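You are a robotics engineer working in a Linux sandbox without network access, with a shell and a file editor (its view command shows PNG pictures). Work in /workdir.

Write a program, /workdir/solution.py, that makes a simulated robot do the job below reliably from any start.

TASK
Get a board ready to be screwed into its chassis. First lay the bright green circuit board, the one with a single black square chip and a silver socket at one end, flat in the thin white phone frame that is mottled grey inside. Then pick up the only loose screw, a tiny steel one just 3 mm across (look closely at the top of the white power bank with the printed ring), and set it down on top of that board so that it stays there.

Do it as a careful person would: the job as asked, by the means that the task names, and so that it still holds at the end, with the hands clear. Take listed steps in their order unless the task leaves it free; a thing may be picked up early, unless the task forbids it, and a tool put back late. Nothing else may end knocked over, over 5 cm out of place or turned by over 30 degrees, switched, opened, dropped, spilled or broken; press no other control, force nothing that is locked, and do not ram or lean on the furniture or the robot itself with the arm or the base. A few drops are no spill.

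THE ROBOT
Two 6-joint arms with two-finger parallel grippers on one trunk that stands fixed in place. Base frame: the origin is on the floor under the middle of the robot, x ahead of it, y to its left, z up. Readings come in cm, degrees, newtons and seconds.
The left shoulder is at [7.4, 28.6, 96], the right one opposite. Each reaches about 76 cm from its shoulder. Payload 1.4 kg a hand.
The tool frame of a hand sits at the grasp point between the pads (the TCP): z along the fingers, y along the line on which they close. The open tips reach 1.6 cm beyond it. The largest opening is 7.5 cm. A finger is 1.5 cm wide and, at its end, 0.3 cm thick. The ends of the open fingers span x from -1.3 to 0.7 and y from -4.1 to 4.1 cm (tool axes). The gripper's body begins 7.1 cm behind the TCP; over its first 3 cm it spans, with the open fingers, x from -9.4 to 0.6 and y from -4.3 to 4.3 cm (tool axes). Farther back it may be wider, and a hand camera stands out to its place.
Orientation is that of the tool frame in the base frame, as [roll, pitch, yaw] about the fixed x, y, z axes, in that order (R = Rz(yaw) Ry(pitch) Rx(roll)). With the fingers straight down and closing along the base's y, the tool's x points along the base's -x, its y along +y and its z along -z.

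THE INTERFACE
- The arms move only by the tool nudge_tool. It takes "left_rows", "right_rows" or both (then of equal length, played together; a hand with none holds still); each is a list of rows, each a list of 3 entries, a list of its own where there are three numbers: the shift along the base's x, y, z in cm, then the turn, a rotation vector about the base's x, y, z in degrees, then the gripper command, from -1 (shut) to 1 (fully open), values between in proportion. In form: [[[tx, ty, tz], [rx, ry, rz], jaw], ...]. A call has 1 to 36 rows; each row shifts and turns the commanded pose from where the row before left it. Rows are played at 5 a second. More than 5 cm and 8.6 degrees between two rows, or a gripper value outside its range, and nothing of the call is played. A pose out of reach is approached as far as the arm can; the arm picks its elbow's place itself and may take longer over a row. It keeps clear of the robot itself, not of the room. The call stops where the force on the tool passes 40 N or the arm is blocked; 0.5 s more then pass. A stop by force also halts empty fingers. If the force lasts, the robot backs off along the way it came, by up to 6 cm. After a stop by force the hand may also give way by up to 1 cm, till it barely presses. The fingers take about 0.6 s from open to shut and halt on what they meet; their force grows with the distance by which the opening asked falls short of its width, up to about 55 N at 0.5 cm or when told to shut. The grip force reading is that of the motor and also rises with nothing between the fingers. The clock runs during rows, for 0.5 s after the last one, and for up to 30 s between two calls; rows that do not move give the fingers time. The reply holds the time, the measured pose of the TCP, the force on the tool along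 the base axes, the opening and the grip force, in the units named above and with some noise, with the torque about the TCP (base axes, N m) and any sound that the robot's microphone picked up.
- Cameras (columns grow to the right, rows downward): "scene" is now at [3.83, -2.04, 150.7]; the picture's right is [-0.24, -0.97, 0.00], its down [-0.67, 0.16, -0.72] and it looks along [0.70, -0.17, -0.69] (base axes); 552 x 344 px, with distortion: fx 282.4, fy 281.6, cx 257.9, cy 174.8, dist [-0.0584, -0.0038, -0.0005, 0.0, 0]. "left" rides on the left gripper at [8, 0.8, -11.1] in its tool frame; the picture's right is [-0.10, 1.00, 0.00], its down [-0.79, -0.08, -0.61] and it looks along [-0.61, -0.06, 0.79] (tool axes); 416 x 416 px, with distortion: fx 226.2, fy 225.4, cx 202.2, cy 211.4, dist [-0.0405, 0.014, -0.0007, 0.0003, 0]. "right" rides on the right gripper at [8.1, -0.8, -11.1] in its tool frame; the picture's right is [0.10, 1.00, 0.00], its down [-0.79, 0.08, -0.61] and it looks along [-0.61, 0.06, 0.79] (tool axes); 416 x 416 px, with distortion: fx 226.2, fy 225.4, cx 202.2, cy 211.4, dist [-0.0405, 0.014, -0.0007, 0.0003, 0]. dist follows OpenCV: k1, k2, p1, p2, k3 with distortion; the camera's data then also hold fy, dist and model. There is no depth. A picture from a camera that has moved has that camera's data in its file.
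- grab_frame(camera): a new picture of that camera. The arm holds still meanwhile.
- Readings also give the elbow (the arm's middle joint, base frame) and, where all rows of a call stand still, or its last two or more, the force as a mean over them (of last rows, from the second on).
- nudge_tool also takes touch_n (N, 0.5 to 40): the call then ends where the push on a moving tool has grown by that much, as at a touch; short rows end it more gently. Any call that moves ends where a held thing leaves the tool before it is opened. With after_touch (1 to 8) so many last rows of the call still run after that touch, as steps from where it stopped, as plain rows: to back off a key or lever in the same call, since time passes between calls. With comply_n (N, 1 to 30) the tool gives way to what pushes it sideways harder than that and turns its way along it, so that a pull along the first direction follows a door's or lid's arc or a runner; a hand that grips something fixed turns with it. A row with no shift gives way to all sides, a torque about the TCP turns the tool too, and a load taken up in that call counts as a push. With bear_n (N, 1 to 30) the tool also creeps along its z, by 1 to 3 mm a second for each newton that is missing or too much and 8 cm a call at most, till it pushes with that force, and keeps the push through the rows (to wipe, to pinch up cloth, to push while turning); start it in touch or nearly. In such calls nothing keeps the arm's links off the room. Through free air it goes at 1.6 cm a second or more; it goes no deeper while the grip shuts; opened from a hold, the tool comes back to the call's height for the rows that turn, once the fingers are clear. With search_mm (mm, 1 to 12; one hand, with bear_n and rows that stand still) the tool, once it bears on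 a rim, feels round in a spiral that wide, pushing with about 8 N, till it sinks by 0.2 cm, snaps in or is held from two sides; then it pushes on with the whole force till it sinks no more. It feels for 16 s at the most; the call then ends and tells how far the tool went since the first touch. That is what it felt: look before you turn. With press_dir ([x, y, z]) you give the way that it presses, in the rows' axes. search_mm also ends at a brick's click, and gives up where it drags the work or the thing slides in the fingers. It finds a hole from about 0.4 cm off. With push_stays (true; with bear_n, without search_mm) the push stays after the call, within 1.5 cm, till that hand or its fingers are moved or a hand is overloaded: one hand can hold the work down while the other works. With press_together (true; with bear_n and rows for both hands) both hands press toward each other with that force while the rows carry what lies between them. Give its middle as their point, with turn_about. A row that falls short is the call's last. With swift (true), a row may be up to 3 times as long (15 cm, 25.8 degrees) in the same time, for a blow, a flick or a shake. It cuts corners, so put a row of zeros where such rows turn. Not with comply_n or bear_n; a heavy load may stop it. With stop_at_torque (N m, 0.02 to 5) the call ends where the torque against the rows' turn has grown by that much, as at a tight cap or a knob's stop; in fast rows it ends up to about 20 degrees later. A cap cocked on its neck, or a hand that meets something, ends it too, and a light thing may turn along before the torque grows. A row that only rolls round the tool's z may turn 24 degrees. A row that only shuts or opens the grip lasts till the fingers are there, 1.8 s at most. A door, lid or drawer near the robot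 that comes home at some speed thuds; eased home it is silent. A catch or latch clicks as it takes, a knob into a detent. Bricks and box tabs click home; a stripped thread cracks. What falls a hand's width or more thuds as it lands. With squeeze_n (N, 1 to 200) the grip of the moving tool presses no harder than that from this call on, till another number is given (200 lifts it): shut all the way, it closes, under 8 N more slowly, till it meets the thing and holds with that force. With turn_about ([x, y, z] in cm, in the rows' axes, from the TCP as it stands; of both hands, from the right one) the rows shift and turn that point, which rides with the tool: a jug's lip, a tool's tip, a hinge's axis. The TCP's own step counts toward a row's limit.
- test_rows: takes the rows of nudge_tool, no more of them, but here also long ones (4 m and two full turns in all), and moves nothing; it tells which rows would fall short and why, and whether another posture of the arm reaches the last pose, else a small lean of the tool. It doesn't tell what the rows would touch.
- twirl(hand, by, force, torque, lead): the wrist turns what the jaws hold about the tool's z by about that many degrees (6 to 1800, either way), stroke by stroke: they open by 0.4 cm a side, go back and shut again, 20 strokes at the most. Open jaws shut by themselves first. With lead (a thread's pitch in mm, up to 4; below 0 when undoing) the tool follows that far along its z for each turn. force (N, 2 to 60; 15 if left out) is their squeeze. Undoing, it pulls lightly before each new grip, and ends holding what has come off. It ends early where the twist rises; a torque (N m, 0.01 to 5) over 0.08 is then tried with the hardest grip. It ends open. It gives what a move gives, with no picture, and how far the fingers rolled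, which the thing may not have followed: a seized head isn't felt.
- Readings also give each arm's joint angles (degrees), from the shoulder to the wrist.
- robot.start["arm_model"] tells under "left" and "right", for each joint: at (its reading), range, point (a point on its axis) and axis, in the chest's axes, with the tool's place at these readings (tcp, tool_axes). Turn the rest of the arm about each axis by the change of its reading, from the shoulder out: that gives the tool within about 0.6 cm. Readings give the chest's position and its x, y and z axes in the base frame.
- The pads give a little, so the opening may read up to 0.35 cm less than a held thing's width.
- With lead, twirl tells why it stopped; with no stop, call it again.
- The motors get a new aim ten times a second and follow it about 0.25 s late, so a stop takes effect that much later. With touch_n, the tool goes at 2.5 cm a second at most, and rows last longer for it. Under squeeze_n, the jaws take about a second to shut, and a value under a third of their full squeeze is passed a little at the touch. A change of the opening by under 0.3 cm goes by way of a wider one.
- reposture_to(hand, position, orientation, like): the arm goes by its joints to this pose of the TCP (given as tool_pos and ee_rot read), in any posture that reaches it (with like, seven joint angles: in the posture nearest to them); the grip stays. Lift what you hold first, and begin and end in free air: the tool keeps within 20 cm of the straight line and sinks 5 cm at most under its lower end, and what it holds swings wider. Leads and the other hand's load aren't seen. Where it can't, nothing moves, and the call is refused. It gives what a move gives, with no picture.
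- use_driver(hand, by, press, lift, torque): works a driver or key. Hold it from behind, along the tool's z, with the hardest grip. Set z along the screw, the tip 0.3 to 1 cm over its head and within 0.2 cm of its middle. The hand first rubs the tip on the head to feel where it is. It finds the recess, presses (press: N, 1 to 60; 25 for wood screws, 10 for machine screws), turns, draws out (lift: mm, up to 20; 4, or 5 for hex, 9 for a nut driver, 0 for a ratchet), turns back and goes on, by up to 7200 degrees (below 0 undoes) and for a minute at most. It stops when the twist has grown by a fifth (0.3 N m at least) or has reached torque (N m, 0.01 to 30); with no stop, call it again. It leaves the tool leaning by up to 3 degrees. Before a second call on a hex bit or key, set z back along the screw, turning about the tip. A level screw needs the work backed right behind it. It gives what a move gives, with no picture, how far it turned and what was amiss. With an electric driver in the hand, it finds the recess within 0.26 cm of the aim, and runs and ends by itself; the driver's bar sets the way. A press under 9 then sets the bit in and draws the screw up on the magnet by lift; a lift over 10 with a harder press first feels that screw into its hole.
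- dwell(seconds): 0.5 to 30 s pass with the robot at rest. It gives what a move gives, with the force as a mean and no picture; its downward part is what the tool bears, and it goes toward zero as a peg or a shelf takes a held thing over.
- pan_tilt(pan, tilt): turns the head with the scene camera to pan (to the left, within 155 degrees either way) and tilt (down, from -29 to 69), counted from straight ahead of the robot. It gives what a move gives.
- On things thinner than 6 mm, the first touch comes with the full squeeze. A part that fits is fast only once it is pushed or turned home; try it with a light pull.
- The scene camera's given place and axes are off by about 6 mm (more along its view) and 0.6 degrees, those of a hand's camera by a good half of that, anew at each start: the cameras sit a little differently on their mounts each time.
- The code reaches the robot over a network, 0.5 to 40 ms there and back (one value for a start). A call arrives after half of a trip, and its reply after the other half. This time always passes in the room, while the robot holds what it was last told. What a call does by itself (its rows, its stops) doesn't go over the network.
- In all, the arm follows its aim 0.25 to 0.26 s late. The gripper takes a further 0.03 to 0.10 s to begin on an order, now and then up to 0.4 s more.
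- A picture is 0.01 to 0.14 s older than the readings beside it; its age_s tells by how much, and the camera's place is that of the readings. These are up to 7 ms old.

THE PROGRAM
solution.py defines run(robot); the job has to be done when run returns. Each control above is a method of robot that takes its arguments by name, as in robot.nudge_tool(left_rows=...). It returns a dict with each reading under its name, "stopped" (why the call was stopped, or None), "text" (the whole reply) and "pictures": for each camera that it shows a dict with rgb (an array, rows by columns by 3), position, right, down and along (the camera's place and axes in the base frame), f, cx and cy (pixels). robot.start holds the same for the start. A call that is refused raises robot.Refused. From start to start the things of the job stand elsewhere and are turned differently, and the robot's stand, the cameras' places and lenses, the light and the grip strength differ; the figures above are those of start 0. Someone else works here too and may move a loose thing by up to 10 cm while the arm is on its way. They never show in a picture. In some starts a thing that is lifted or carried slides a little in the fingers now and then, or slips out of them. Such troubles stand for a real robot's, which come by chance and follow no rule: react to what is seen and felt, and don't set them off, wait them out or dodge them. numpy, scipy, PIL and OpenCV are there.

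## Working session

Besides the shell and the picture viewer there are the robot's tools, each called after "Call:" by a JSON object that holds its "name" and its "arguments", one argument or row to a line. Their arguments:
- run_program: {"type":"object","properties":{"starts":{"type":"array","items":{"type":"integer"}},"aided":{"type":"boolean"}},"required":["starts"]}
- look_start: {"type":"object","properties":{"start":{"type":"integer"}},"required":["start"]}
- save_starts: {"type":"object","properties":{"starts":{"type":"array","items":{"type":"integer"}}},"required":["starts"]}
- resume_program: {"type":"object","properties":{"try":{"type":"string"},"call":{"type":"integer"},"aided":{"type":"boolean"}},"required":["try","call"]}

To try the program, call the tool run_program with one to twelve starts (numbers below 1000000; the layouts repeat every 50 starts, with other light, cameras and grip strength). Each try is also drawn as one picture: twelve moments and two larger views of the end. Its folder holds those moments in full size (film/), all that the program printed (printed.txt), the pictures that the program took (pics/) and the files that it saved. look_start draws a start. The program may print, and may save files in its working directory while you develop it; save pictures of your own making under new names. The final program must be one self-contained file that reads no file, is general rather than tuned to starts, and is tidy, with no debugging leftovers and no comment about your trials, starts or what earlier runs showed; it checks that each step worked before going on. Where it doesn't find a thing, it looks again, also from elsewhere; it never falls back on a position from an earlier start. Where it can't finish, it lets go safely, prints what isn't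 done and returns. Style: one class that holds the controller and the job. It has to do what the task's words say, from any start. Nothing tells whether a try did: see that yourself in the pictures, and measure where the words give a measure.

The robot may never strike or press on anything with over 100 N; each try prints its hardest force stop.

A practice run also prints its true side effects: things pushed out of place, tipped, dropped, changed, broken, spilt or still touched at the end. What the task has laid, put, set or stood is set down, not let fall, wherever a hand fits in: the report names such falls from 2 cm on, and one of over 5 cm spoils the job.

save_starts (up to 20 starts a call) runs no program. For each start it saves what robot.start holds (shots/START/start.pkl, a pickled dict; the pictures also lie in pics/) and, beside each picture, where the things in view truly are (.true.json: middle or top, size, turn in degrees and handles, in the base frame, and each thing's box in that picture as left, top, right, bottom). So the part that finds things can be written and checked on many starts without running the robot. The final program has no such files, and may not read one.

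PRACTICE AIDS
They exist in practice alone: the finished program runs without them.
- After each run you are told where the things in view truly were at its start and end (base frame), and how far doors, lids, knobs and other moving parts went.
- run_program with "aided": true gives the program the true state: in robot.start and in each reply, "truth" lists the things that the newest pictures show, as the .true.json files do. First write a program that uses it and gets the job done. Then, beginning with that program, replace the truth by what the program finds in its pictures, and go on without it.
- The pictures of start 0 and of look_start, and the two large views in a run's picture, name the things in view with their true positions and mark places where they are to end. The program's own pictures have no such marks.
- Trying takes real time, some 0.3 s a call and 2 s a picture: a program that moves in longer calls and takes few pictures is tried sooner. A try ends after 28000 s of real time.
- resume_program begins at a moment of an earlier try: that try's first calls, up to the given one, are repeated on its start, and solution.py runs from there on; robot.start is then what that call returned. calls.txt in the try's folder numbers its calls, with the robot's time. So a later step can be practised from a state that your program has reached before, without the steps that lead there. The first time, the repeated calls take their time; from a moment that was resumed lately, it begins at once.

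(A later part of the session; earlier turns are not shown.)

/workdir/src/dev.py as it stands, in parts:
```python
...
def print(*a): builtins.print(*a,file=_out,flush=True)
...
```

Call:
{"name": "run_program", "arguments": {
  "starts": [162,163,164,165,166,167,168,169],
  "aided": true
}}

```text
start 162: the program ran to its end; ended at 389 s after 273 calls; force stops 0; side effects: loose screw tipped; loose screw on the floor; loose screw was dropped, not set down; picture: runs/063_start162/film.png
truly, at the start (base frame, cm): charging board middle [52.3, -21.3, 76.3], turned 74.0 degrees; white phone frame middle [68.0, -17.9, 76.3], turned 133.0 degrees; wireless power bank middle [52.9, 10.0, 76.9], turned 0.0 degrees; power bank button middle [55.4, 1.9, 77.9], slid to -0.0 (shut 0.0, open 0.2)
truly, at the end (base frame, cm): charging board middle [52.3, -21.3, 76.3], turned 74.0 degrees; white phone frame middle [68.0, -17.9, 76.3], turned 133.0 degrees; hot plate dial middle [88.5, -12.8, 78.8], turned to -50.0 degrees (shut -50.0, open 50.0); charger power button middle [87.7, -33.2, 78.5], slid to -0.0 (shut 0.0, open 0.2); red opened phone middle [73.5, 2.0, 76.4], turned -90.0 degrees; battery charger middle [92.5, -30.0, 77.4], turned -90.0 degrees; charger lid middle [93.6, -29.9, 79.3], turned to -0.0 degrees (shut 0.0, open 105.0); hot plate power button middle [89.3, -0.2, 79.1], slid to -0.0 (shut 0.0, open 0.2); screen hot plate middle [95.0, -7.0, 79.6], turned -90.0 degrees; cordless soldering iron middle [89.2, -51.5, 78.6], turned 0.0 degrees; wireless power bank middle [52.9, 9.8, 76.9], turned 0.0 degrees; soldering iron rest middle [87.4, -51.5, 77.4], turned 0.0 degrees; screen hot plate cord middle [105.5, -18.8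, 78.3]; gold back cover middle [88.0, 10.5, 76.3], turned -4.0 degrees; screen hot plate plug middle [109.0, -21.0, 87.0], turned -90.0 degrees; battery charger cord middle [105.2, -36.4, 78.3]
truly, parts that move: power bank button slides from 0 (shut) to 2 (open) mm: -0 at the start, -0 to -0 on the way, -0 at the end; hot plate power button slides from 0 (shut) to 2 (open) mm: -0 at the start, -0 to -0 on the way, -0 at the end; hot plate dial turns from -50 (shut) to 50 (open) degrees: -50 at the start, -50 to -50 on the way, -50 at the end; charger lid turns from 0 (shut) to 105 (open) degrees: -0 at the start, -0 to -0 on the way, -0 at the end; alcohol spray bottle trigger turns from 0 (shut) to 20 (open) degrees: -0 at the start, -0 to -0 on the way, -0 at the end; charger power button slides from 0 (shut) to 2 (open) mm: -0 at the start, -0 to -0 on the way, -0 at the end

start 163: the program ran to its end; ended at 65 s after 45 calls; force stops 0; side effects: loose screw tipped; picture: runs/063_start163/film.png
truly, at the start (base frame, cm): charging board middle [48.6, -29.5, 76.3], turned -152.0 degrees; white phone frame middle [66.5, -6.5, 76.3], turned 87.0 degrees; power bank button middle [50.4, 6.9, 77.9], slid to -0.0 (shut 0.0, open 0.2); wireless power bank middle [47.9, 15.0, 76.9], turned 0.0 degrees; red opened phone middle [68.5, 7.0, 76.4], turned -90.0 degrees
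truly, at the end (base frame, cm): charging board middle [48.6, -29.5, 76.3], turned -152.0 degrees; white phone frame middle [66.5, -6.5, 76.3], turned 87.0 degrees; tiny loose screw middle [50.1, 22.2, 77.9], turned 70.0 degrees; wireless power bank middle [47.8, 14.6, 76.9], turned 0.0 degrees; power bank button middle [50.3, 6.4, 77.9], slid to -0.0 (shut 0.0, open 0.2); red opened phone middle [68.5, 7.0, 76.4], turned -90.0 degrees; gold back cover middle [83.0, 15.5, 76.3], turned -4.0 degrees; hot plate power button middle [84.3, 4.8, 79.1], slid to -0.0 (shut 0.0, open 0.2); yellow tester screwdriver middle [80.8, 47.1, 76.9], turned 40.0 degrees; dark grey phone middle [87.0, 33.4, 76.9], turned 13.0 degrees; beige rag middle [89.9, 27.3, 77.0], its own corners [[81.3, 30.9, 76.3], [84.9, 19.7, 76.2], [97.4, 24.5, 76.6], [95.2, 34.7, 76.8]], 73% lying open; green precision screwdriver middle [87.5, 42.1, 77.0], turned -6.0 degrees; hot plate dial middle [83.5, -7.8, 78.8], turned to -50.0 degrees (shut -50.0, open 50.0); black SIM tray middle [86.1, 48.0, 76.3], turned 118.0 degrees; screen hot plate middle [90.0, -2.0, 79.6], turned -90.0 degrees; yellow precision screwdriver middle [87.1, 46.5, 77.0], turned -156.0 degrees
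truly, parts that move: power bank button slides from 0 (shut) to 2 (open) mm: -0 at the start, -0 to -0 on the way, -0 at the end; hot plate power button slides from 0 (shut) to 2 (open) mm: -0 at the start, -0 to -0 on the way, -0 at the end; hot plate dial turns from -50 (shut) to 50 (open) degrees: -50 at the start, -50 to -50 on the way, -50 at the end

start 164: the program ran to its end; ended at 900 s after 516 calls; force stops 0; side effects: none; picture: runs/063_start164/film.png
truly, at the start (base frame, cm): charging board middle [35.0, -4.8, 76.3], turned -161.0 degrees; white phone frame middle [48.0, -2.0, 76.3], turned -90.0 degrees; wireless power bank middle [42.9, 15.0, 76.9], turned 0.0 degrees; power bank button middle [45.4, 6.9, 77.9], slid to -0.0 (shut 0.0, open 0.2); red opened phone middle [63.5, 7.0, 76.4], turned -90.0 degrees
truly, at the end (base frame, cm): charging board middle [35.1, -5.0, 76.3], turned -161.0 degrees; white phone frame middle [48.0, -2.2, 76.3], turned -90.0 degrees; wireless power bank middle [43.2, 15.5, 76.9], turned -1.0 degrees; yellow tester screwdriver middle [75.8, 47.1, 76.9], turned 40.0 degrees; red opened phone middle [63.5, 7.0, 76.4], turned -90.0 degrees; green precision screwdriver middle [82.5, 42.1, 77.0], turned -6.0 degrees; dark grey phone middle [82.0, 33.4, 76.9], turned 13.0 degrees; gold back cover middle [78.0, 15.5, 76.3], turned -4.0 degrees; beige rag middle [84.9, 27.3, 77.0], its own corners [[76.3, 30.9, 76.3], [79.9, 19.7, 76.2], [92.4, 24.5, 76.6], [90.2, 34.7, 76.8]], 73% lying open; yellow precision screwdriver middle [82.1, 46.5, 77.0], turned -156.0 degrees; blue rear housing middle [77.6, 59.0, 77.0], turned 48.0 degrees; silver SIM tray middle [86.2, 43.7, 76.3],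 turned -134.0 degrees; hot plate power button middle [79.3, 4.8, 79.1], slid to -0.0 (shut 0.0, open 0.2); blue repair mat middle [84.9, 47.3, 76.5], turned -90.0 degrees; green lens cloth middle [89.9, 31.4, 76.4], its own corners [[87.0, 34.7, 76.3], [87.8, 27.8, 76.4], [88.0, 27.3, 76.5], [86.9, 34.2, 76.4]], 56% lying open
truly, parts that move: power bank button slides from 0 (shut) to 2 (open) mm: -0 at the start, -0 to -0 on the way, -0 at the end; hot plate power button slides from 0 (shut) to 2 (open) mm: -0 at the start, -0 to -0 on the way, -0 at the end; hot plate dial turns from -50 (shut) to 50 (open) degrees: -50 at the start, -50 to -50 on the way, -50 at the end; charger lid turns from 0 (shut) to 105 (open) degrees: -0 at the start, -0 to -0 on the way, -0 at the end; charger power button slides from 0 (shut) to 2 (open) mm: -0 at the start, -0 to -0 on the way, -0 at the end; alcohol spray bottle trigger turns from 0 (shut) to 20 (open) degrees: -0 at the start, -0 to -0 on the way, -0 at the end

start 165: the program ran to its end; ended at 955 s after 617 calls; force stops 0; side effects: none; picture: runs/063_start165/film.png
truly, at the start (base frame, cm): charging board middle [45.3, -24.0, 76.3], turned -169.0 degrees; white phone frame middle [62.8, -11.7, 76.3], turned -98.0 degrees; wireless power bank middle [47.9, 10.0, 76.9], turned 0.0 degrees; power bank button middle [50.4, 1.9, 77.9], slid to -0.0 (shut 0.0, open 0.2)
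truly, at the end (base frame, cm): charging board middle [45.3, -24.0, 76.3], turned -169.0 degrees; white phone frame middle [62.8, -11.7, 76.3], turned -98.0 degrees; tiny loose screw middle [42.1, -2.8, 76.1], turned -66.0 degrees; power bank button middle [50.6, 2.3, 77.9], slid to -0.0 (shut 0.0, open 0.2); wireless power bank middle [48.1, 10.4, 76.9], turned 0.0 degrees; red opened phone middle [68.5, 2.0, 76.4], turned -90.0 degrees; hot plate power button middle [84.3, -0.2, 79.1], slid to -0.0 (shut 0.0, open 0.2); gold back cover middle [83.0, 10.5, 76.3], turned -4.0 degrees; hot plate dial middle [83.5, -12.8, 78.8], turned to -50.0 degrees (shut -50.0, open 50.0); screen hot plate middle [90.0, -7.0, 79.6], turned -90.0 degrees
truly, parts that move: power bank button slides from 0 (shut) to 2 (open) mm: -0 at the start, -0 to -0 on the way, -0 at the end; hot plate dial turns from -50 (shut) to 50 (open) degrees: -50 at the start, -50 to -50 on the way, -50 at the end; hot plate power button slides from 0 (shut) to 2 (open) mm: -0 at the start, -0 to -0 on the way, -0 at the end

start 166: the program ran to its end; ended at 1045 s after 650 calls; force stops 0; side effects: none; picture: runs/063_start166/film.png
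truly, at the start (base frame, cm): charging board middle [48.8, -27.4, 76.3], turned -178.0 degrees; white phone frame middle [50.9, -15.2, 76.3], turned 175.0 degrees; power bank button middle [45.4, 6.9, 77.9], slid to -0.0 (shut 0.0, open 0.2); wireless power bank middle [42.9, 15.0, 76.9], turned 0.0 degrees; red opened phone middle [63.5, 7.0, 76.4], turned -90.0 degrees
truly, at the end (base frame, cm): charging board middle [48.8, -27.4, 76.3], turned -178.0 degrees; white phone frame middle [50.9, -15.2, 76.3], turned 175.0 degrees; tiny loose screw middle [38.0, 1.1, 76.1], turned -139.0 degrees; wireless power bank middle [43.5, 16.2, 76.9], turned -1.0 degrees; red opened phone middle [63.5, 7.0, 76.4], turned -90.0 degrees; hot plate dial middle [78.5, -7.8, 78.8], turned to -50.0 degrees (shut -50.0, open 50.0); hot plate power button middle [79.3, 4.8, 79.1], slid to -0.0 (shut 0.0, open 0.2); gold back cover middle [78.0, 15.5, 76.3], turned -4.0 degrees; screen hot plate middle [85.0, -2.0, 79.6], turned -90.0 degrees
truly, parts that move: power bank button slides from 0 (shut) to 2 (open) mm: -0 at the start, -0 to -0 on the way, -0 at the end; hot plate power button slides from 0 (shut) to 2 (open) mm: -0 at the start, -0 to -0 on the way, -0 at the end; hot plate dial turns from -50 (shut) to 50 (open) degrees: -50 at the start, -50 to -50 on the way, -50 at the end; charger lid turns from 0 (shut) to 105 (open) degrees: -0 at the start, -0 to -0 on the way, -0 at the end

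start 167: the program ran to its end; ended at 1267 s after 765 calls; force stops 0; side effects: none; picture: runs/063_start167/film.png
truly, at the start (base frame, cm): charging board middle [44.1, -17.0, 76.3], turned -114.0 degrees; white phone frame middle [57.1, -2.7, 76.3], turned 150.0 degrees; wireless power bank middle [47.9, 20.0, 76.9], turned 0.0 degrees; power bank button middle [50.4, 11.9, 77.9], slid to -0.0 (shut 0.0, open 0.2); red opened phone middle [68.5, 12.0, 76.4], turned -90.0 degrees
truly, at the end (base frame, cm): charging board middle [44.1, -17.0, 76.3], turned -114.0 degrees; white phone frame middle [57.1, -2.7, 76.3], turned 150.0 degrees; tiny loose screw middle [40.8, 1.5, 76.1], turned -68.0 degrees; wireless power bank middle [48.0, 19.8, 76.9], turned 0.0 degrees; red opened phone middle [68.5, 12.0, 76.4], turned -90.0 degrees; hot plate dial middle [83.5, -2.8, 78.8], turned to -50.0 degrees (shut -50.0, open 50.0); hot plate power button middle [84.3, 9.8, 79.1], slid to -0.0 (shut 0.0, open 0.2); gold back cover middle [83.0, 20.5, 76.3], turned -4.0 degrees; screen hot plate middle [90.0, 3.0, 79.6], turned -90.0 degrees
truly, parts that move: power bank button slides from 0 (shut) to 2 (open) mm: -0 at the start, -0 to -0 on the way, -0 at the end; hot plate power button slides from 0 (shut) to 2 (open) mm: -0 at the start, -0 to -0 on the way, -0 at the end; hot plate dial turns from -50 (shut) to 50 (open) degrees: -50 at the start, -50 to -50 on the way, -50 at the end; charger lid turns from 0 (shut) to 105 (open) degrees: -0 at the start, -0 to -0 on the way, -0 at the end; charger power button slides from 0 (shut) to 2 (open) mm: -0 at the start, -0 to -0 on the way, -0 at the end; alcohol spray bottle trigger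 turns from 0 (shut) to 20 (open) degrees: -0 at the start, -0 to -0 on the way, -0 at the end; soldering iron power button slides from 0 (shut) to 2 (open) mm: -0 at the start, -0 to -0 on the way, -0 at the end; right mat lid turns from 0 (shut) to 142 (open) degrees: -0 at the start, -0 to -0 on the way, -0 at the end

start 168: the program ran to its end; ended at 921 s after 610 calls; force stops 1, the hardest at 40 N; side effects: none; picture: runs/063_start168/film.png
truly, at the start (base frame, cm): charging board middle [44.6, -25.3, 76.3], turned -117.0 degrees; white phone frame middle [58.4, -10.8, 76.3], turned -4.0 degrees; wireless power bank middle [47.9, 10.0, 76.9], turned 0.0 degrees; power bank button middle [50.4, 1.9, 77.9], slid to -0.0 (shut 0.0, open 0.2); red opened phone middle [68.5, 2.0, 76.4], turned -90.0 degrees
truly, at the end (base frame, cm): charging board middle [44.6, -25.3, 76.3], turned -117.0 degrees; white phone frame middle [58.4, -10.8, 76.3], turned -4.0 degrees; tiny loose screw middle [40.8, -3.9, 76.1], turned -109.0 degrees; power bank button middle [50.4, 1.8, 77.9], slid to -0.0 (shut 0.0, open 0.2); wireless power bank middle [47.9, 9.9, 76.9], turned 0.0 degrees; red opened phone middle [68.5, 2.0, 76.4], turned -90.0 degrees; hot plate power button middle [84.3, -0.2, 79.1], slid to -0.0 (shut 0.0, open 0.2); gold back cover middle [83.0, 10.5, 76.3], turned -4.0 degrees; hot plate dial middle [83.5, -12.8, 78.8], turned to -50.0 degrees (shut -50.0, open 50.0); screen hot plate middle [90.0, -7.0, 79.6], turned -90.0 degrees
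truly, parts that move: power bank button slides from 0 (shut) to 2 (open) mm: -0 at the start, -0 to -0 on the way, -0 at the end; hot plate power button slides from 0 (shut) to 2 (open) mm: -0 at the start, -0 to -0 on the way, -0 at the end; hot plate dial turns from -50 (shut) to 50 (open) degrees: -50 at the start, -50 to -50 on the way, -50 at the end

start 169: the program ran to its end; ended at 168 s after 115 calls; force stops 0; side effects: loose screw tipped; picture: runs/063_start169/film.png
truly, at the start (base frame, cm): charging board middle [39.3, -29.7, 76.3], turned 34.0 degrees; white phone frame middle [62.9, -11.8, 76.3], turned -86.0 degrees; power bank button middle [50.4, 1.9, 77.9], slid to -0.0 (shut 0.0, open 0.2); wireless power bank middle [47.9, 10.0, 76.9], turned 0.0 degrees
truly, at the end (base frame, cm): charging board middle [39.3, -29.7, 76.3], turned 34.0 degrees; white phone frame middle [62.9, -11.8, 76.3], turned -86.0 degrees; tiny loose screw middle [48.7, 11.6, 77.9], turned 60.0 degrees; wireless power bank middle [47.8, 9.8, 76.9], turned 0.0 degrees; power bank button middle [50.3, 1.7, 77.9], slid to -0.0 (shut 0.0, open 0.2); red opened phone middle [68.5, 2.0, 76.4], turned -90.0 degrees; gold back cover middle [83.0, 10.5, 76.3], turned -4.0 degrees; hot plate power button middle [84.3, -0.2, 79.1], slid to -0.0 (shut 0.0, open 0.2); hot plate dial middle [83.5, -12.8, 78.8], turned to -50.0 degrees (shut -50.0, open 50.0); beige rag middle [89.9, 22.4, 77.0], its own corners [[81.3, 25.9, 76.3], [84.9, 14.7, 76.2], [97.4, 19.5, 76.6], [95.2, 29.7, 76.8]], 73% lying open; dark grey phone middle [87.0, 28.4, 76.9], turned 13.0 degrees; screen hot plate middle [90.0, -7.0, 79.6], turned -90.0 degrees; yellow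 tester screwdriver middle [80.8, 42.1, 76.9], turned 40.0 degrees; green precision screwdriver middle [87.5, 37.1, 77.0], turned -6.0 degrees; green lens cloth middle [94.9, 26.4, 76.4], its own corners [[92.0, 29.7, 76.3], [92.8, 22.8, 76.4], [93.0, 22.3, 76.5], [91.9, 29.2, 76.4]], 56% lying open
truly, parts that move: power bank button slides from 0 (shut) to 2 (open) mm: -0 at the start, -0 to -0 on the way, -0 at the end; hot plate dial turns from -50 (shut) to 50 (open) degrees: -50 at the start, -50 to -50 on the way, -50 at the end; hot plate power button slides from 0 (shut) to 2 (open) mm: -0 at the start, -0 to -0 on the way, -0 at the end
```

```bash
cd /workdir && for d in runs/063_*; do echo $d; grep -h "CYCLE\|Traceback\|Error" $d/out.txt | cut -c7-170; done
```

```text
runs/063_start162
l bank L 18  pre 0.75(6s) > 0.07/8 rise 0.03 put 34 -> tilt 0 off 0.7
l bank L 18  pre 0.79(12s) > 0.08/6 rise -0.01 put 44 -> tilt 0 off 0.7
l bank L 18  pre 0.69(4s) > 0.21/24 rise 0.00 HEAD -> tilt 0 off 0.6
l bank  pre 0.69(4s) > 0.00/2 rise 0.32 FAIL the_fingers_missed_the_screw -> tilt 0 off 0.8
l bank  pre 0.72(21s) > 0.00/0 rise 0.01 FAIL the_fingers_missed_the_screw TROUBLE the screw is nowhere to be seen
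runs/063_start163
l bank L 14  pre 0.78(8s) > 0.24/10 rise -0.04 HEAD -> tilt 115 off 0.4
runs/063_start164
l bank L 14  pre 0.80(3s) > 0.08/5 rise 0.03 put 44 -> tilt 0 off 0.2
l bank L 14  pre 0.74(6s) > 0.06/10 rise -0.01 put 34 -> tilt 0 off 0.1
l bank L 14  pre 0.73(8s) > 0.06/11 rise 0.05 put 10 -> tilt 0 off 0.4
l bank L 14  pre 0.71(10s) > 0.22/21 rise -0.00 HEAD -> tilt 0 off 0.1
l bank L 14  pre 0.74(4s) > 0.22/19 rise -0.00 HEAD -> tilt 0 off 0.3
l bank L 14  pre 0.70(9s) > 0.04/14 rise -0.00 put 44 -> tilt 0 off 0.2
r wood  pre 0.69(3s) > 0.01/15 rise 0.16 FAIL the_fingers_missed_the_screw -> tilt 0 off 1.6
r wood L 14  pre 0.78(5s) > 0.08/5 rise 0.01 put 10 TROUBLE the screw is nowhere to be seen
runs/063_start165
l bank  FAIL the_screw_is_no_longer_where_it_was -> tilt 0 off 7.6
l bank L 14  pre 0.70(3s) > 0.04/15 rise 0.04 put 22 -> tilt 0 off 0.5
l bank L 14  pre 0.72(12s) > 0.05/13 rise 0.01 put 44 -> tilt 0 off 0.5
l bank L 14  pre 0.78(4s) > 0.07/7 rise 0.01 put 10 -> tilt 0 off 0.5
l bank L 14  pre 0.69(5s) > 0.20/24 rise -0.01 HEAD -> tilt 0 off 0.4
l bank  pre 0.72(10s) > 0.00/0 rise 0.20 FAIL the_fingers_missed_the_screw -> tilt 0 off 0.5
l bank L 14  pre 0.73(20s) > 0.05/11 rise -0.00 put 34 -> tilt 0 off 2.0
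l wood  pre 0.75(4s) > 0.00/59 rise 0.03 FAIL the_fingers_missed_the_screw -> tilt 0 off 1.6
r wood L 14  pre 0.69(2s) > 0.03/15 rise 0.03 put 44 -> tilt 0 off 0.2
r wood L 14  pre 0.75(6s) > 0.07/9 rise 0.02 put 22 -> tilt 0 off 0.1
r wood L 14  pre 0.70(6s) > 0.21/24 rise 0.04 HEAD -> tilt 0 off 0.3
l wood  pre 0.75(8s) > 0.00/0 rise 0.35 FAIL the_fingers_missed_the_screw -> tilt 0 off 1.5
runs/063_start166
l bank L 14  pre 0.74(6s) > 0.06/9 rise 0.02 put 44 -> tilt 0 off 0.3
l bank L 14  pre 0.70(6s) > 0.21/21 rise 0.01 HEAD -> tilt 0 off 0.4
l bank L 14  pre 0.70(8s) > 0.05/13 rise -0.00 put 22 -> tilt 0 off 0.2
l bank L 14  pre 0.80(4s) > 0.09/5 rise 0.00 put 10 -> tilt 0 off 0.2
l bank L 14  pre 0.74(8s) > 0.06/9 rise 0.00 put 34 -> tilt 0 off 0.5
l wood L 14  pre 0.70(4s) > 0.22/22 rise 0.01 HEAD -> tilt 0 off 0.4
r wood  pre 0.74(6s) > 0.00/0 rise 0.10 FAIL the_fingers_missed_the_screw -> tilt 0 off 0.3
r wood L 14  pre 0.75(8s) > 0.23/11 rise -0.02 HEAD -> tilt 0 off 0.7
r wood L 14  pre 0.78(4s) > 0.08/6 rise -0.00 put 22 -> tilt 0 off 0.2
l wood L 14  pre 0.74(10s) > 0.06/10 rise 0.03 put 10 -> tilt 0 off 0.1
r wood L 14  pre 0.75(4s) > 0.23/17 rise -0.02 HEAD -> tilt 0 off 0.4
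l wood L 14  pre 0.72(4s) > 0.20/19 rise -0.02 HEAD -> tilt 0 off 0.5
runs/063_start167
l bank  pre 0.80(3s) > 0.00/0 rise 0.17 FAIL the_fingers_missed_the_screw -> tilt 0 off 0.5
l bank L 14  pre 0.73(7s) > 0.03/11 rise 0.01 put 34 -> tilt 0 off 0.4
l bank L 14  pre 0.70(8s) > 0.21/24 rise 0.03 HEAD -> tilt 0 off 0.5
l bank  pre 0.80(6s) > 0.00/59 rise 0.01 FAIL the_fingers_missed_the_screw -> tilt 0 off 0.3
l bank L 14  pre 0.80(4s) > 0.24/10 rise -0.01 HEAD -> tilt 0 off 0.3
l bank  pre 0.80(4s) > 0.00/59 rise 0.09 FAIL the_fingers_missed_the_screw -> tilt 0 off 0.3
l bank L 14  pre 0.77(11s) > 0.07/8 rise -0.00 put 44 -> tilt 0 off 1.0
l wood L 14  pre 0.70(4s) > 0.03/16 rise 0.02 put 44 -> tilt 0 off 0.3
r wood L 14  pre 0.80(3s) > 0.10/5 rise 0.03 put 34 -> tilt 0 off 1.2
r wood L 14  pre 0.77(4s) > 0.07/7 rise 0.04 put 44 -> tilt 0 off 1.2
r wood  pre 0.73(6s) > 0.00/0 rise 0.46 FAIL the_fingers_missed_the_screw -> tilt 0 off 0.8
l wood  FAIL ingers_keep_creeping_away_from_the_screw -> tilt 0 off 0.4
runs/063_start168
l bank  FAIL the_screw_is_no_longer_where_it_was -> tilt 0 off 5.6
l bank L 14  pre 0.70(13s) > 0.04/12 rise 0.02 put 10 -> tilt 0 off 0.6
l bank L 14  pre 0.79(4s) > 0.09/5 rise 0.01 put 10 -> tilt 0 off 0.6
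l bank  pre 0.77(12s) > 0.00/0 rise 0.13 FAIL the_fingers_missed_the_screw -> tilt 0 off 0.7
l bank L 14  pre 0.79(4s) > 0.24/9 rise -0.01 HEAD -> tilt 0 off 0.6
l bank L 14  pre 0.73(18s) > 0.04/11 rise 0.01 put 44 -> tilt 0 off 1.9
r wood L 14  pre 0.73(5s) > 0.22/20 rise -0.00 HEAD -> tilt 0 off 0.1
l wood L 14  pre 0.77(14s) > 0.24/10 rise 0.00 HEAD -> tilt 0 off 2.1
l wood L 14  pre 0.77(13s) > 0.04/5 rise 0.02 put 34 -> tilt 0 off 2.0
l wood L 14  pre 0.79(6s) > 0.09/5 rise 0.03 put 34 -> tilt 0 off 2.0
l wood L 14  pre 0.75(8s) > 0.22/19 rise -0.02 HEAD -> tilt 0 off 1.4
l wood  pre 0.79(8s) > 0.00/42 rise 0.43 FAIL the_fingers_missed_the_screw -> tilt 0 off 1.4
runs/063_start169
l bank L 14  pre 0.70(3s) > 0.03/13 rise 0.02 put 10 -> tilt 0 off 0.1
l bank L 14  pre 0.80(4s) > 0.07/5 rise 0.01 put 44 -> tilt 115 off 0.8
```

```bash
cd /workdir && for r in 040 041 042 043 044 045 046 047 048; do echo "$r: $(cat runs/${r}_*/out.txt 2>/dev/null | grep -c CYCLE)"; grep -h CYCLE runs/${r}_*/out.txt | sed -n '2,3p' | cut -c1-190; done; sed -n 1,26p /tmp/t15.py | cut -c1-250
```

```text
040: 33
CYCLE 1 wood was 0 lean 16 38 l0.94,-0.11 l0.15,-0.13 l-0.19,-0.11 l-0.00,0.02 c0.03,0.00 shut0.07,-0.01=0.00/51 shut0.07,-0.01=0.00/50 rel=0.00/50 -> tilt 0 off 1.5
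CYCLE 2 bank was 0 l0.17,-0.10 l0.13,0.02 c0.20,0.03 l0.06,0.03 c0.07,0.06 shut0.07,0.00=0.00/42 shut0.07,0.01=0.00/42 rel=0.00/42 TROUBLE the fingers missed the screw
041: 46
CYCLE bank was 0 cfg 4 0 0.25 8 #11 x -0.12 y -0.12 d 0.01 0.07 0.02 0.00/48 up 0.00/48 put 40 0.00/49 from 6.7 to 1.6 tilt 116
CYCLE wood was 116 cfg 4 0.2 0.25 8 TROUBLE the left hand doesn't come down where it should
042: 0
043: 0
044: 75
CYCLE l bank was 0 L8 x 0.21 y -0.11 dz 0.05 grip 0.07/5 #11 held None drop 1.23 -> tilt 0 off 0.9
CYCLE l wood was 0 L8 x 0.14 y 0.05 dz 0.03 grip 0.11/3 #20 held 6 drop 0.81 -> tilt 0 off 0.3
045: 0
046: 39
CYCLE l wood was 0 c#11 L8 x 0.31 y -0.05 dz 0.01 grip 0.06/7 #15 held None toss -> tilt 0 c#17 off 2.0
CYCLE r wood was 0 c#17 L8 x 0.07 y 0.15 dz 0.00 grip 0.26/6 #22 held 4 toss -> tilt None c#50 off 40.4
047: 95
CYCLE l bank was 0 c#9 L13 x 0.42 y 0.04 dz 0.02 grip 0.08/5 #14 held None put 14 -> tilt 0 c#16 off 0.1
CYCLE l bank was 0 c#16 L13 x 0.42 y -0.09 dz -0.00 grip 0.23/19 #22 held None put 30 -> tilt 0 c#24 off 0.3
048: 0
XO=[.17]
def resting_pose(point, yaw, lean):
    hand = hand_pose(point, yaw, lean) @ pose((-XO[0] - lean / 130, 0, 0))
    return raised(hand, point[2] - apply(hand, TIP_CORNERS)[:, 2].min())
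class Dev3(Dev):
    tilt=None; tpos=None; tyaw=None; note=''
    def look(s,c):
        v=super().look(c); t=s.truth.get('tiny loose screw')
        if t: s.tilt=t['tilt']; s.tpos=np.array(t['centre']); s.tyaw=t['yaw']
        return v
    def spot(s,view,thing,radius=13.):
        return super().spot(view,thing,radius=0 if s.bare_view else radius)
    def is_over(s,h,T,tol):
        m=(s.where(h)-T)[:2,3]; u=T[:2,1]/np.linalg.norm(T[:2,1]); s.m=np.array([m@[u[1],-u[0]],m@u]); s.L=np.degrees(np.arccos(-T[2,2])); s.z0=s.reading(h)[2,3]
        return super().is_over(h,T,tol)
    def set_jaw(s,h,o,**k):
        try: super().set_jaw(h,o,**k)
        finally:
            if o==0 and hasattr(s,'m'): s.note='L%.0f x %.2f y %.2f dz %.2f grip %.2f/%.0f'%(s.L,XO[0]+s.L/130+s.m[0],s.m[1],s.reading(h)[2,3]-s.z0,s.state[h+'_opening']-s.arms[h].shut_opening,s.state[h+'_finger_force'])
def check(j,h):
    j.tilt=j.tpos=None
    for k in range(2):
        y=j.bearing(h,j.screw); P=apply(pose(j.screw,(0,0,y)),(5.5+.3*k,0,0)); P[2]=max(j.screw[2]+1.3,77.6)
        if distance_outside(BANK,j.places['power bank'],P)<2.5 or distance_outside(FRAME,j.places['frame'],P)<2.5: P[2]=79
        for lean in range(32-16*k,46,4):
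            T=resting_pose(P,y,lean)
```

```bash
cd /workdir && cat > /tmp/g2.py <<'EOF'
import glob,re,numpy as np
rows=[]
for f in sorted(glob.glob('/workdir/runs/04[4-8]_*/out.txt')):
    for l in open(f):
        m=re.search(r'CYCLE (\w) (\w+) was (\S+) .*L(\d+) x (\S+) y (\S+) dz (\S+) grip (\S+)/(\S+)(.*)',l)
        if m and m[3]=='0':
            op,F,dz=float(m[8]),float(m[9]),float(m[7])
            k='H' if op>.17 else 'R' if dz>.09 else 'S' if (op>=.03 and F>1.5) or F>=47 else '?'
            t=re.search(r'-> tilt (\S+)',m[10]); t=t[1] if t else 'X'
            rows.append((int(m[4]),float(m[5]),float(m[6]),k,t,'toss' in l))
print(len(rows))
for L0,L1 in ((0,10),(11,14),(15,17),(18,30)):
    print('lean',L0,L1)
    for x in np.arange(-.1,.6,.1):
        s=[r for r in rows if L0<=r[0]<=L1 and x<=r[1]<x+.1]
        if s: print('  x %.1f d %.2f'%(x+.05,.55-x),' '.join(sorted(r[3]+('' if r[4]=='0' or r[5] else '!') for r in s)))
EOF
python3 /tmp/g2.py
```

```text
146
lean 0 10
  x 0.1 d 0.55 H H H S S
  x 0.2 d 0.45 ? H H! S S S S S S
  x 0.3 d 0.35 ? H H H H! S S S S S S S S S S S S S S S S!
  x 0.4 d 0.25 H H H H H H H H R R R! S S S S S!
  x 0.5 d 0.15 ? H H H H H! R S S S!
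  x 0.6 d 0.05 H H H H
lean 11 14
  x 0.1 d 0.55 S S S S S
  x 0.2 d 0.45 S S
  x 0.3 d 0.35 H S S S S
  x 0.4 d 0.25 ? R S
  x 0.5 d 0.15 H S
lean 15 17
  x 0.1 d 0.55 ? S S
  x 0.2 d 0.45 ? ? R S S S
  x 0.3 d 0.35 S S S S S S S S S S S S
  x 0.4 d 0.25 S S S S!
  x 0.5 d 0.15 ? S S S S S
lean 18 30
  x 0.2 d 0.45 R S S S
  x 0.3 d 0.35 H! S S S S S S S S
  x 0.4 d 0.25 ? H S S S S S
  x 0.5 d 0.15 ?! H H! S S
  x 0.6 d 0.05 H S
```

```bash
cd /workdir && cat > /tmp/g3.py <<'EOF'
import glob,re,numpy as np
P=[];Q=[]
for f in sorted(glob.glob('/workdir/runs/063_*/out.txt')):
    L=[l for l in open(f) if l.strip().startswith(('jaw','landed'))]
    g=lambda l:(float(l.split(' op ')[1].split()[0]),np.array([float(x) for x in l.split('true [')[1].split(']')[0].split()]))
    for z,a,b in zip(L,L[1:],L[2:]):
        if 'jaw 1.2' in a and 'jaw 0.7' in b: P.append((g(a)[0],g(b)[0],g(z)[0],np.linalg.norm((g(b)[1]-g(z)[1])[:2]),(g(b)[1]-g(z)[1])[2]))
P=np.array(P); print(len(P))
for lo in np.arange(.98,1.45,.03):
    m=(P[:,0]>=lo-1e-6)&(P[:,0]<lo+.03-1e-6); print('%.2f'%lo,' '.join('%d'%round(100*v) for v in sorted(P[m,1])))
m=P[:,2]>2; print('first',m.sum(),np.percentile(P[m,0],[10,50,90]),np.percentile(P[m,3],[50,90]),np.percentile(P[m,4],[10,50,90])); m=~m; print('later',np.percentile(P[m,0],[10,50,90]),np.percentile(P[m,3],[50,90]),np.percentile(P[m,4],[10,50,90]))
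print([(a,b) for a,b in sorted(zip(P[m,2],P[m,0]))][::4])
EOF
python3 /tmp/g3.py | sed 's/np.float64//g'; grep -n "CYCLE" runs/063_start162/out.txt | tail -2 | cut -c1-20
```

```text
179
0.98 
1.01 
1.04 
1.07 
1.10 78 81 86
1.13 66 68 68 69 70 70 70 70 70 70 70 70 72 73 73 73 73 75 78 83
1.16 65 66 66 71 72 72 72 73 73 73 73 74 74 74 74 74 74 74 75 75 75 75 75 76 76 77 79 82 83 83 83
1.19 59 61 62 62 62 66 67 69 70 75 75 77 77 77 77 77 77 77 77 77 77 78 79 79 79 79 80 80 80 80 80 80 80 80 80 81 81 81 81 81 81 81 81 82 82 82 83 83 83 84 84 84 84 84 86 86
1.22 63 63 64 65 65 66 66 66 66 66 66 66 66 67 67 68 69 72 75 80 81 83 84 84 84 84 85 85 85 85 85 85 85 85 86 86 86 86 87 87 87 87 87 87 87 88 88 88 88 88 88 88
1.25 69 69 70 70 70 88 90 90 90 90
1.28 68 81
1.31 
1.34 69 85
1.37 
1.40 
1.43 
first 80 [1.15  1.21  1.251] [0.15921304 0.44198921] [-0.05 -0.02  0.03]
later [1.15 1.2  1.23] [0.04       0.09219544] [-0.01  0.    0.01]
[((0.59), (1.23)), ((0.62), (1.23)), ((0.65), (1.14)), ((0.66), (1.15)), ((0.66), (1.16)), ((0.66), (1.19)), ((0.67), (1.17)), ((0.68), (1.19)), ((0.81), (1.21)), ((0.81), (1.21)), ((0.81), (1.21)), ((0.82), (1.22)), ((0.83), (1.23)), ((0.83), (1.23)), ((0.84), (1.23)), ((0.84), (1.23)), ((0.85), (1.14)), ((0.85), (1.15)), ((0.85), (1.25)), ((0.86), (1.16)), ((0.87), (1.16)), ((0.87), (1.17)), ((0.88), (1.17)), ((0.88), (1.19)), ((0.9), (1.19))]
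172:CYCLE l bank  pr
273:CYCLE l bank  pr
```

```bash
cd /workdir && sed -n '140,215p' runs/063_start162/out.txt | cut -c1-200 | grep -v "spot\|poised\|jaw 1.2"; echo; grep -v "spot\|poised\|jaw 1.2" runs/063_start163/out.txt | cut -c1-200 | tail -22
```

```text
  look#28 left t=208 board[52.3, -21.3, 76.3]/74.0/0
    jaw 3.0 l true [52.72 10.88 85.88] lag [-0.01  0.11  0.13] [ 0.4 -0.3  0.1] F [-7.14, 3.3, -1.53] op 3.02 0.0  210.6
  look#29 left t=212 board[52.3, -21.3, 76.3]/74.0/0
    specks bank 14.8@[53.8 11.8] 3.6@[54.7  7.9] 2.9@[49.5  3.2]
    trace z-floor/aim-floor 1.84/1.60 1.82/1.25 1.81/0.90 1.80/0.55 1.79/0.20 1.84/1.25
    down l true [54.16 11.55 78.22] lag [ 0.21 -0.13  0.59] [-0.2 -0.5 -0.1] F [7.2, -3.0, 3.9] op 3.03 0.4  222.2
  look#30 left t=222 board[52.3, -21.3, 76.3]/74.0/0
    specks bank 16.1@[53.5 11.6] 5.0@[53.7  7.9] 4.2@[54.7 10.5]
    sighted miss [-0.45  0.18  0.06]
    trace z-floor/aim-floor 1.89/1.60 1.76/1.25 1.69/0.90 1.67/0.55 1.65/0.20 1.71/1.12
    down l true [53.75 11.4  78.1 ] lag [ 0.16 -0.26  0.6 ] [-0.1 -0.7 -0.1] F [6.6, -3.3, 3.1] op 3.02 0.1  240.2
  look#31 left t=240 board[52.3, -21.3, 76.3]/74.0/0
    specks bank 13.1@[53.5 11.5] 4.6@[54.7 10.2] 3.7@[52.9  7.8]
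    sighted miss [-0.1  -0.04 -0.09]
    landed miss [ 0.04 -0.06  0.12] [-0.2  0.3 -0.1] l true [53.75 11.4  78.1 ] lag [ 0.16 -0.26  0.6 ] [-0.1 -0.7 -0.1] F [6.6, -3.3, 3.1] op 3.02 0.1  240.2
    jaw 0.7 l true [53.8  11.61 78.06] lag [ 0.21 -0.05  0.56] [ 0.2 -0.8 -0.1] F [-4.92, 1.95, 1.69] op 0.69 0.1  243.8
    jaw 0.0 l true [54.1  11.47 78.39] lag [ 0.5  -0.19  0.88] [-0.2 -1.3 -0. ] F [-3.43, 1.26, 1.73] op 0.0 2.2  245.2
    jaw 0.7 l true [54.08 11.44 78.38] lag [ 0.48 -0.22  0.87] [-0.2 -1.3 -0.1] F [-1.47, 0.66, 1.69] op 0.6 0.1  246.3
  look#32 left t=250 board[52.3, -21.3, 76.3]/74.0/0
  look#33 left t=253 board[52.3, -21.3, 76.3]/74.0/0 screw[53.6, 11.5, 77.9]/-75.0/0
    specks bank 27.8@[54.  12.1] 2.3@[55.9 15.3] 2.2@[54.5  8.2]
FOUND [53.99 12.12 77.8 ] power bank
  look#34 left t=257 board[52.3, -21.3, 76.3]/74.0/0 screw[53.6, 11.5, 77.9]/-75.0/0
CYCLE l bank  pre 0.69(4s) > 0.00/2 rise 0.32 FAIL the_fingers_missed_the_screw -> tilt 0 off 0.8
  look#35 left t=260 board[52.3, -21.3, 76.3]/74.0/0
    jaw 3.0 l true [52.75 10.8  85.77] lag [ 0.02  0.11 -0.  ] [ 0.1 -0.4  0.1] F [-6.63, 3.22, -1.22] op 3.0 0.1  262.2
  look#36 left t=264 board[52.3, -21.3, 76.3]/74.0/0
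    specks bank 18.2@[54.  11.8] 3.7@[49.5  3.1] 3.1@[53.5  1.4]
    trace z-floor/aim-floor 2.17/1.60 1.87/1.25 1.86/0.90 1.84/0.55 1.82/0.20 1.86/1.28
    down l true [54.43 11.44 78.24] lag [ 0.17 -0.18  0.58] [-0.  -0.7 -0.2] F [4.1, -1.1, 3.1] op 3.0 0.0  277.1
  look#37 left t=277 board[52.3, -21.3, 76.3]/74.0/0 screw[53.6, 11.5, 77.9]/-75.0/0
    specks bank 17.9@[53.6 11.6] 5.4@[55.2 11.8] 3.8@[54.   7.7]
    sighted miss [-0.49  0.16  0.06]
    trace z-floor/aim-floor 2.06/1.60 1.78/1.25 1.68/0.90 1.64/0.55 1.64/0.20 1.69/1.10
    down l true [53.99 11.39 78.08] lag [ 0.13 -0.2   0.59] [-0.  -0.7 -0.1] F [-2.5, 1.7, 1.6] op 3.0 0.1  295.1
  look#38 left t=295 board[52.3, -21.3, 76.3]/74.0/0 screw[53.6, 11.5, 77.9]/-75.0/0
    specks bank 10.5@[53.7 11.5] 8.0@[54.9 10.7] 3.5@[51.7 12.1]
    sighted miss [-0.06 -0.02 -0.11]
    landed miss [ 0.01 -0.03  0.12] [ 0.  -0.  -0.2] l true [53.99 11.39 78.11] lag [ 0.13 -0.2   0.59] [-0.  -0.7 -0.1] F [-2.5, 1.7, 1.6] op 3.0 0.1  295.1
    jaw 0.7 l true [54.1  11.44 78.09] lag [ 0.24 -0.14  0.57] [ 0.  -0.7 -0.1] F [-5.82, 2.16, 1.97] op 0.83 0.0  298.6
    jaw 0.7 l true [54.12 11.44 78.09] lag [ 0.26 -0.14  0.57] [ 0.  -0.7 -0.1] F [-5.59, 2.56, 1.76] op 0.86 0.1  300.9
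    jaw 0.7 l true [54.12 11.38 78.1 ] lag [ 0.25 -0.21  0.58] [ 0.  -0.8 -0.1] F [-0.69, 0.44, 1.76] op 0.65 0.2  303.8
    jaw 0.7 l true [54.13 11.41 78.1 ] lag [ 0.26 -0.18  0.58] [ 0.  -0.8 -0. ] F [-0.69, 0.6, 1.97] op 0.9 0.0  306.3
    jaw 0.7 l true [54.14 11.4  78.1 ] lag [ 0.27 -0.19  0.58] [ 0.  -0.8 -0.1] F [-1.76, 1.06, 2.04] op 0.61 0.0  308.7
    jaw 0.7 l true [54.17 11.43 78.1 ] lag [ 0.3  -0.15  0.58] [ 0.1 -0.9 -0.1] F [0.49, 0.24, 2.16] op 0.62 0.0  311.2
    jaw 0.7 l true [54.18 11.39 78.1 ] lag [ 0.31 -0.19  0.58] [ 0.1 -0.9 -0.1] F [-1.17, 0.77, 2.02] op 0.85 0.0  313.9
    jaw 0.7 l true [54.19 11.38 78.1 ] lag [ 0.33 -0.21  0.58] [ 0.  -1.  -0.1] F [1.72, -0.29, 2.06] op 0.72 0.0  316.1
    TEXT ['heard: thud']
    jaw 0.0 l true [54.21 11.4  78.11] lag [ 0.35 -0.19  0.59] [ 0.  -1.  -0.1] F [-1.13, 1.07, 2.35] op 0.0 0.0  317.4
    jaw 0.7 l true [54.22 11.39 78.11] lag [ 0.36 -0.2   0.59] [ 0.  -1.  -0.1] F [2.11, -0.25, 2.2] op 0.6 0.1  318.8
  look#39 left t=323 board[52.3, -21.3, 76.3]/74.0/0
  look#40 left t=325 board[52.3, -21.3, 76.3]/74.0/0

    down l true [51.2  21.68 78.17] lag [ 0.23 -0.05  0.55] [-0.1 -0.6 -0. ] F [5.1, -0.4, 1.5] op 3.03 0.1  31.7
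  look#5 left t=32 board[48.6, -29.5, 76.3]/-152.0/0 screw[50.2, 22.0, 77.9]/-90.0/0
    specks bank 10.7@[50.6 21.7] 2.3@[46.8 16.9] 2.1@[45.9 17.3]
    sighted miss [-0.62  0.12 -0.03]
    trace z-floor/aim-floor 2.03/1.60 1.78/1.25 1.73/0.90 1.67/0.55 1.65/0.20 1.72/1.17
    down l true [50.52 21.66 78.06] lag [ 0.23 -0.06  0.54] [-0.1 -0.7  0. ] F [-1.4, 0.7, 3.5] op 3.03 0.1  42.9
  look#6 left t=43 board[48.6, -29.5, 76.3]/-152.0/0 screw[50.2, 22.0, 77.9]/-90.0/0
    specks bank 7.5@[50.4 21.6] 3.4@[46.5 12.8] 3.1@[48.  12.7]
    sighted miss [ 0.09  0.   -0.01]
    landed miss [-0.09  0.02 -0.01] [ 0.  -0.8  0.1] l true [50.52 21.66 77.93] lag [ 0.23 -0.06  0.54] [-0.1 -0.7  0. ] F [-1.4, 0.7, 3.5] op 3.03 0.1  42.9
    jaw 0.7 l true [50.59 21.85 77.96] lag [0.3  0.12 0.57] [ 0.1 -0.8  0.1] F [-2.87, 0.39, 2.25] op 0.85 0.1  45.8
    jaw 0.7 l true [50.61 21.82 77.95] lag [0.32 0.1  0.56] [ 0.2 -0.9  0.1] F [-4.0, 0.8, 1.7] op 0.68 0.1  48.3
    jaw 0.7 l true [50.6  21.79 77.95] lag [0.31 0.07 0.56] [ 0.2 -0.9 -0. ] F [-3.95, 0.71, 1.53] op 0.78 0.0  50.7
    jaw 0.0 l true [50.6  21.82 77.91] lag [0.31 0.1  0.52] [ 0.2 -0.8  0.1] F [-3.83, 0.93, 1.37] op 0.24 9.6  52.6
    PICKED lean 14 l true [50.6  21.82 77.91] lag [0.31 0.1  0.52] [ 0.2 -0.8  0.1] F [-3.83, 0.93, 1.37] op 0.24 9.6  52.6
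    jaw 0.7 l true [50.54 21.67 77.93] lag [ 0.26 -0.05  0.54] [-0.3 -0.7 -0. ] F [-2.84, 0.53, 1.51] op 0.78 0.0  54.4
  look#7 left t=58 board[48.6, -29.5, 76.3]/-152.0/0
  look#8 left t=62 board[48.6, -29.5, 76.3]/-152.0/0 screw[50.1, 22.2, 77.9]/70.0/115
    specks bank 14.3@[50.1 21.6] 2.4@[50.1 18.9] 2.2@[49.2  6.3]
FOUND [50.06 21.62 77.8 ] power bank
  look#9 left t=65 board[48.6, -29.5, 76.3]/-152.0/0 screw[50.1, 22.2, 77.9]/70.0/115
CYCLE l bank L 14  pre 0.78(8s) > 0.24/10 rise -0.04 HEAD -> tilt 115 off 0.4
```

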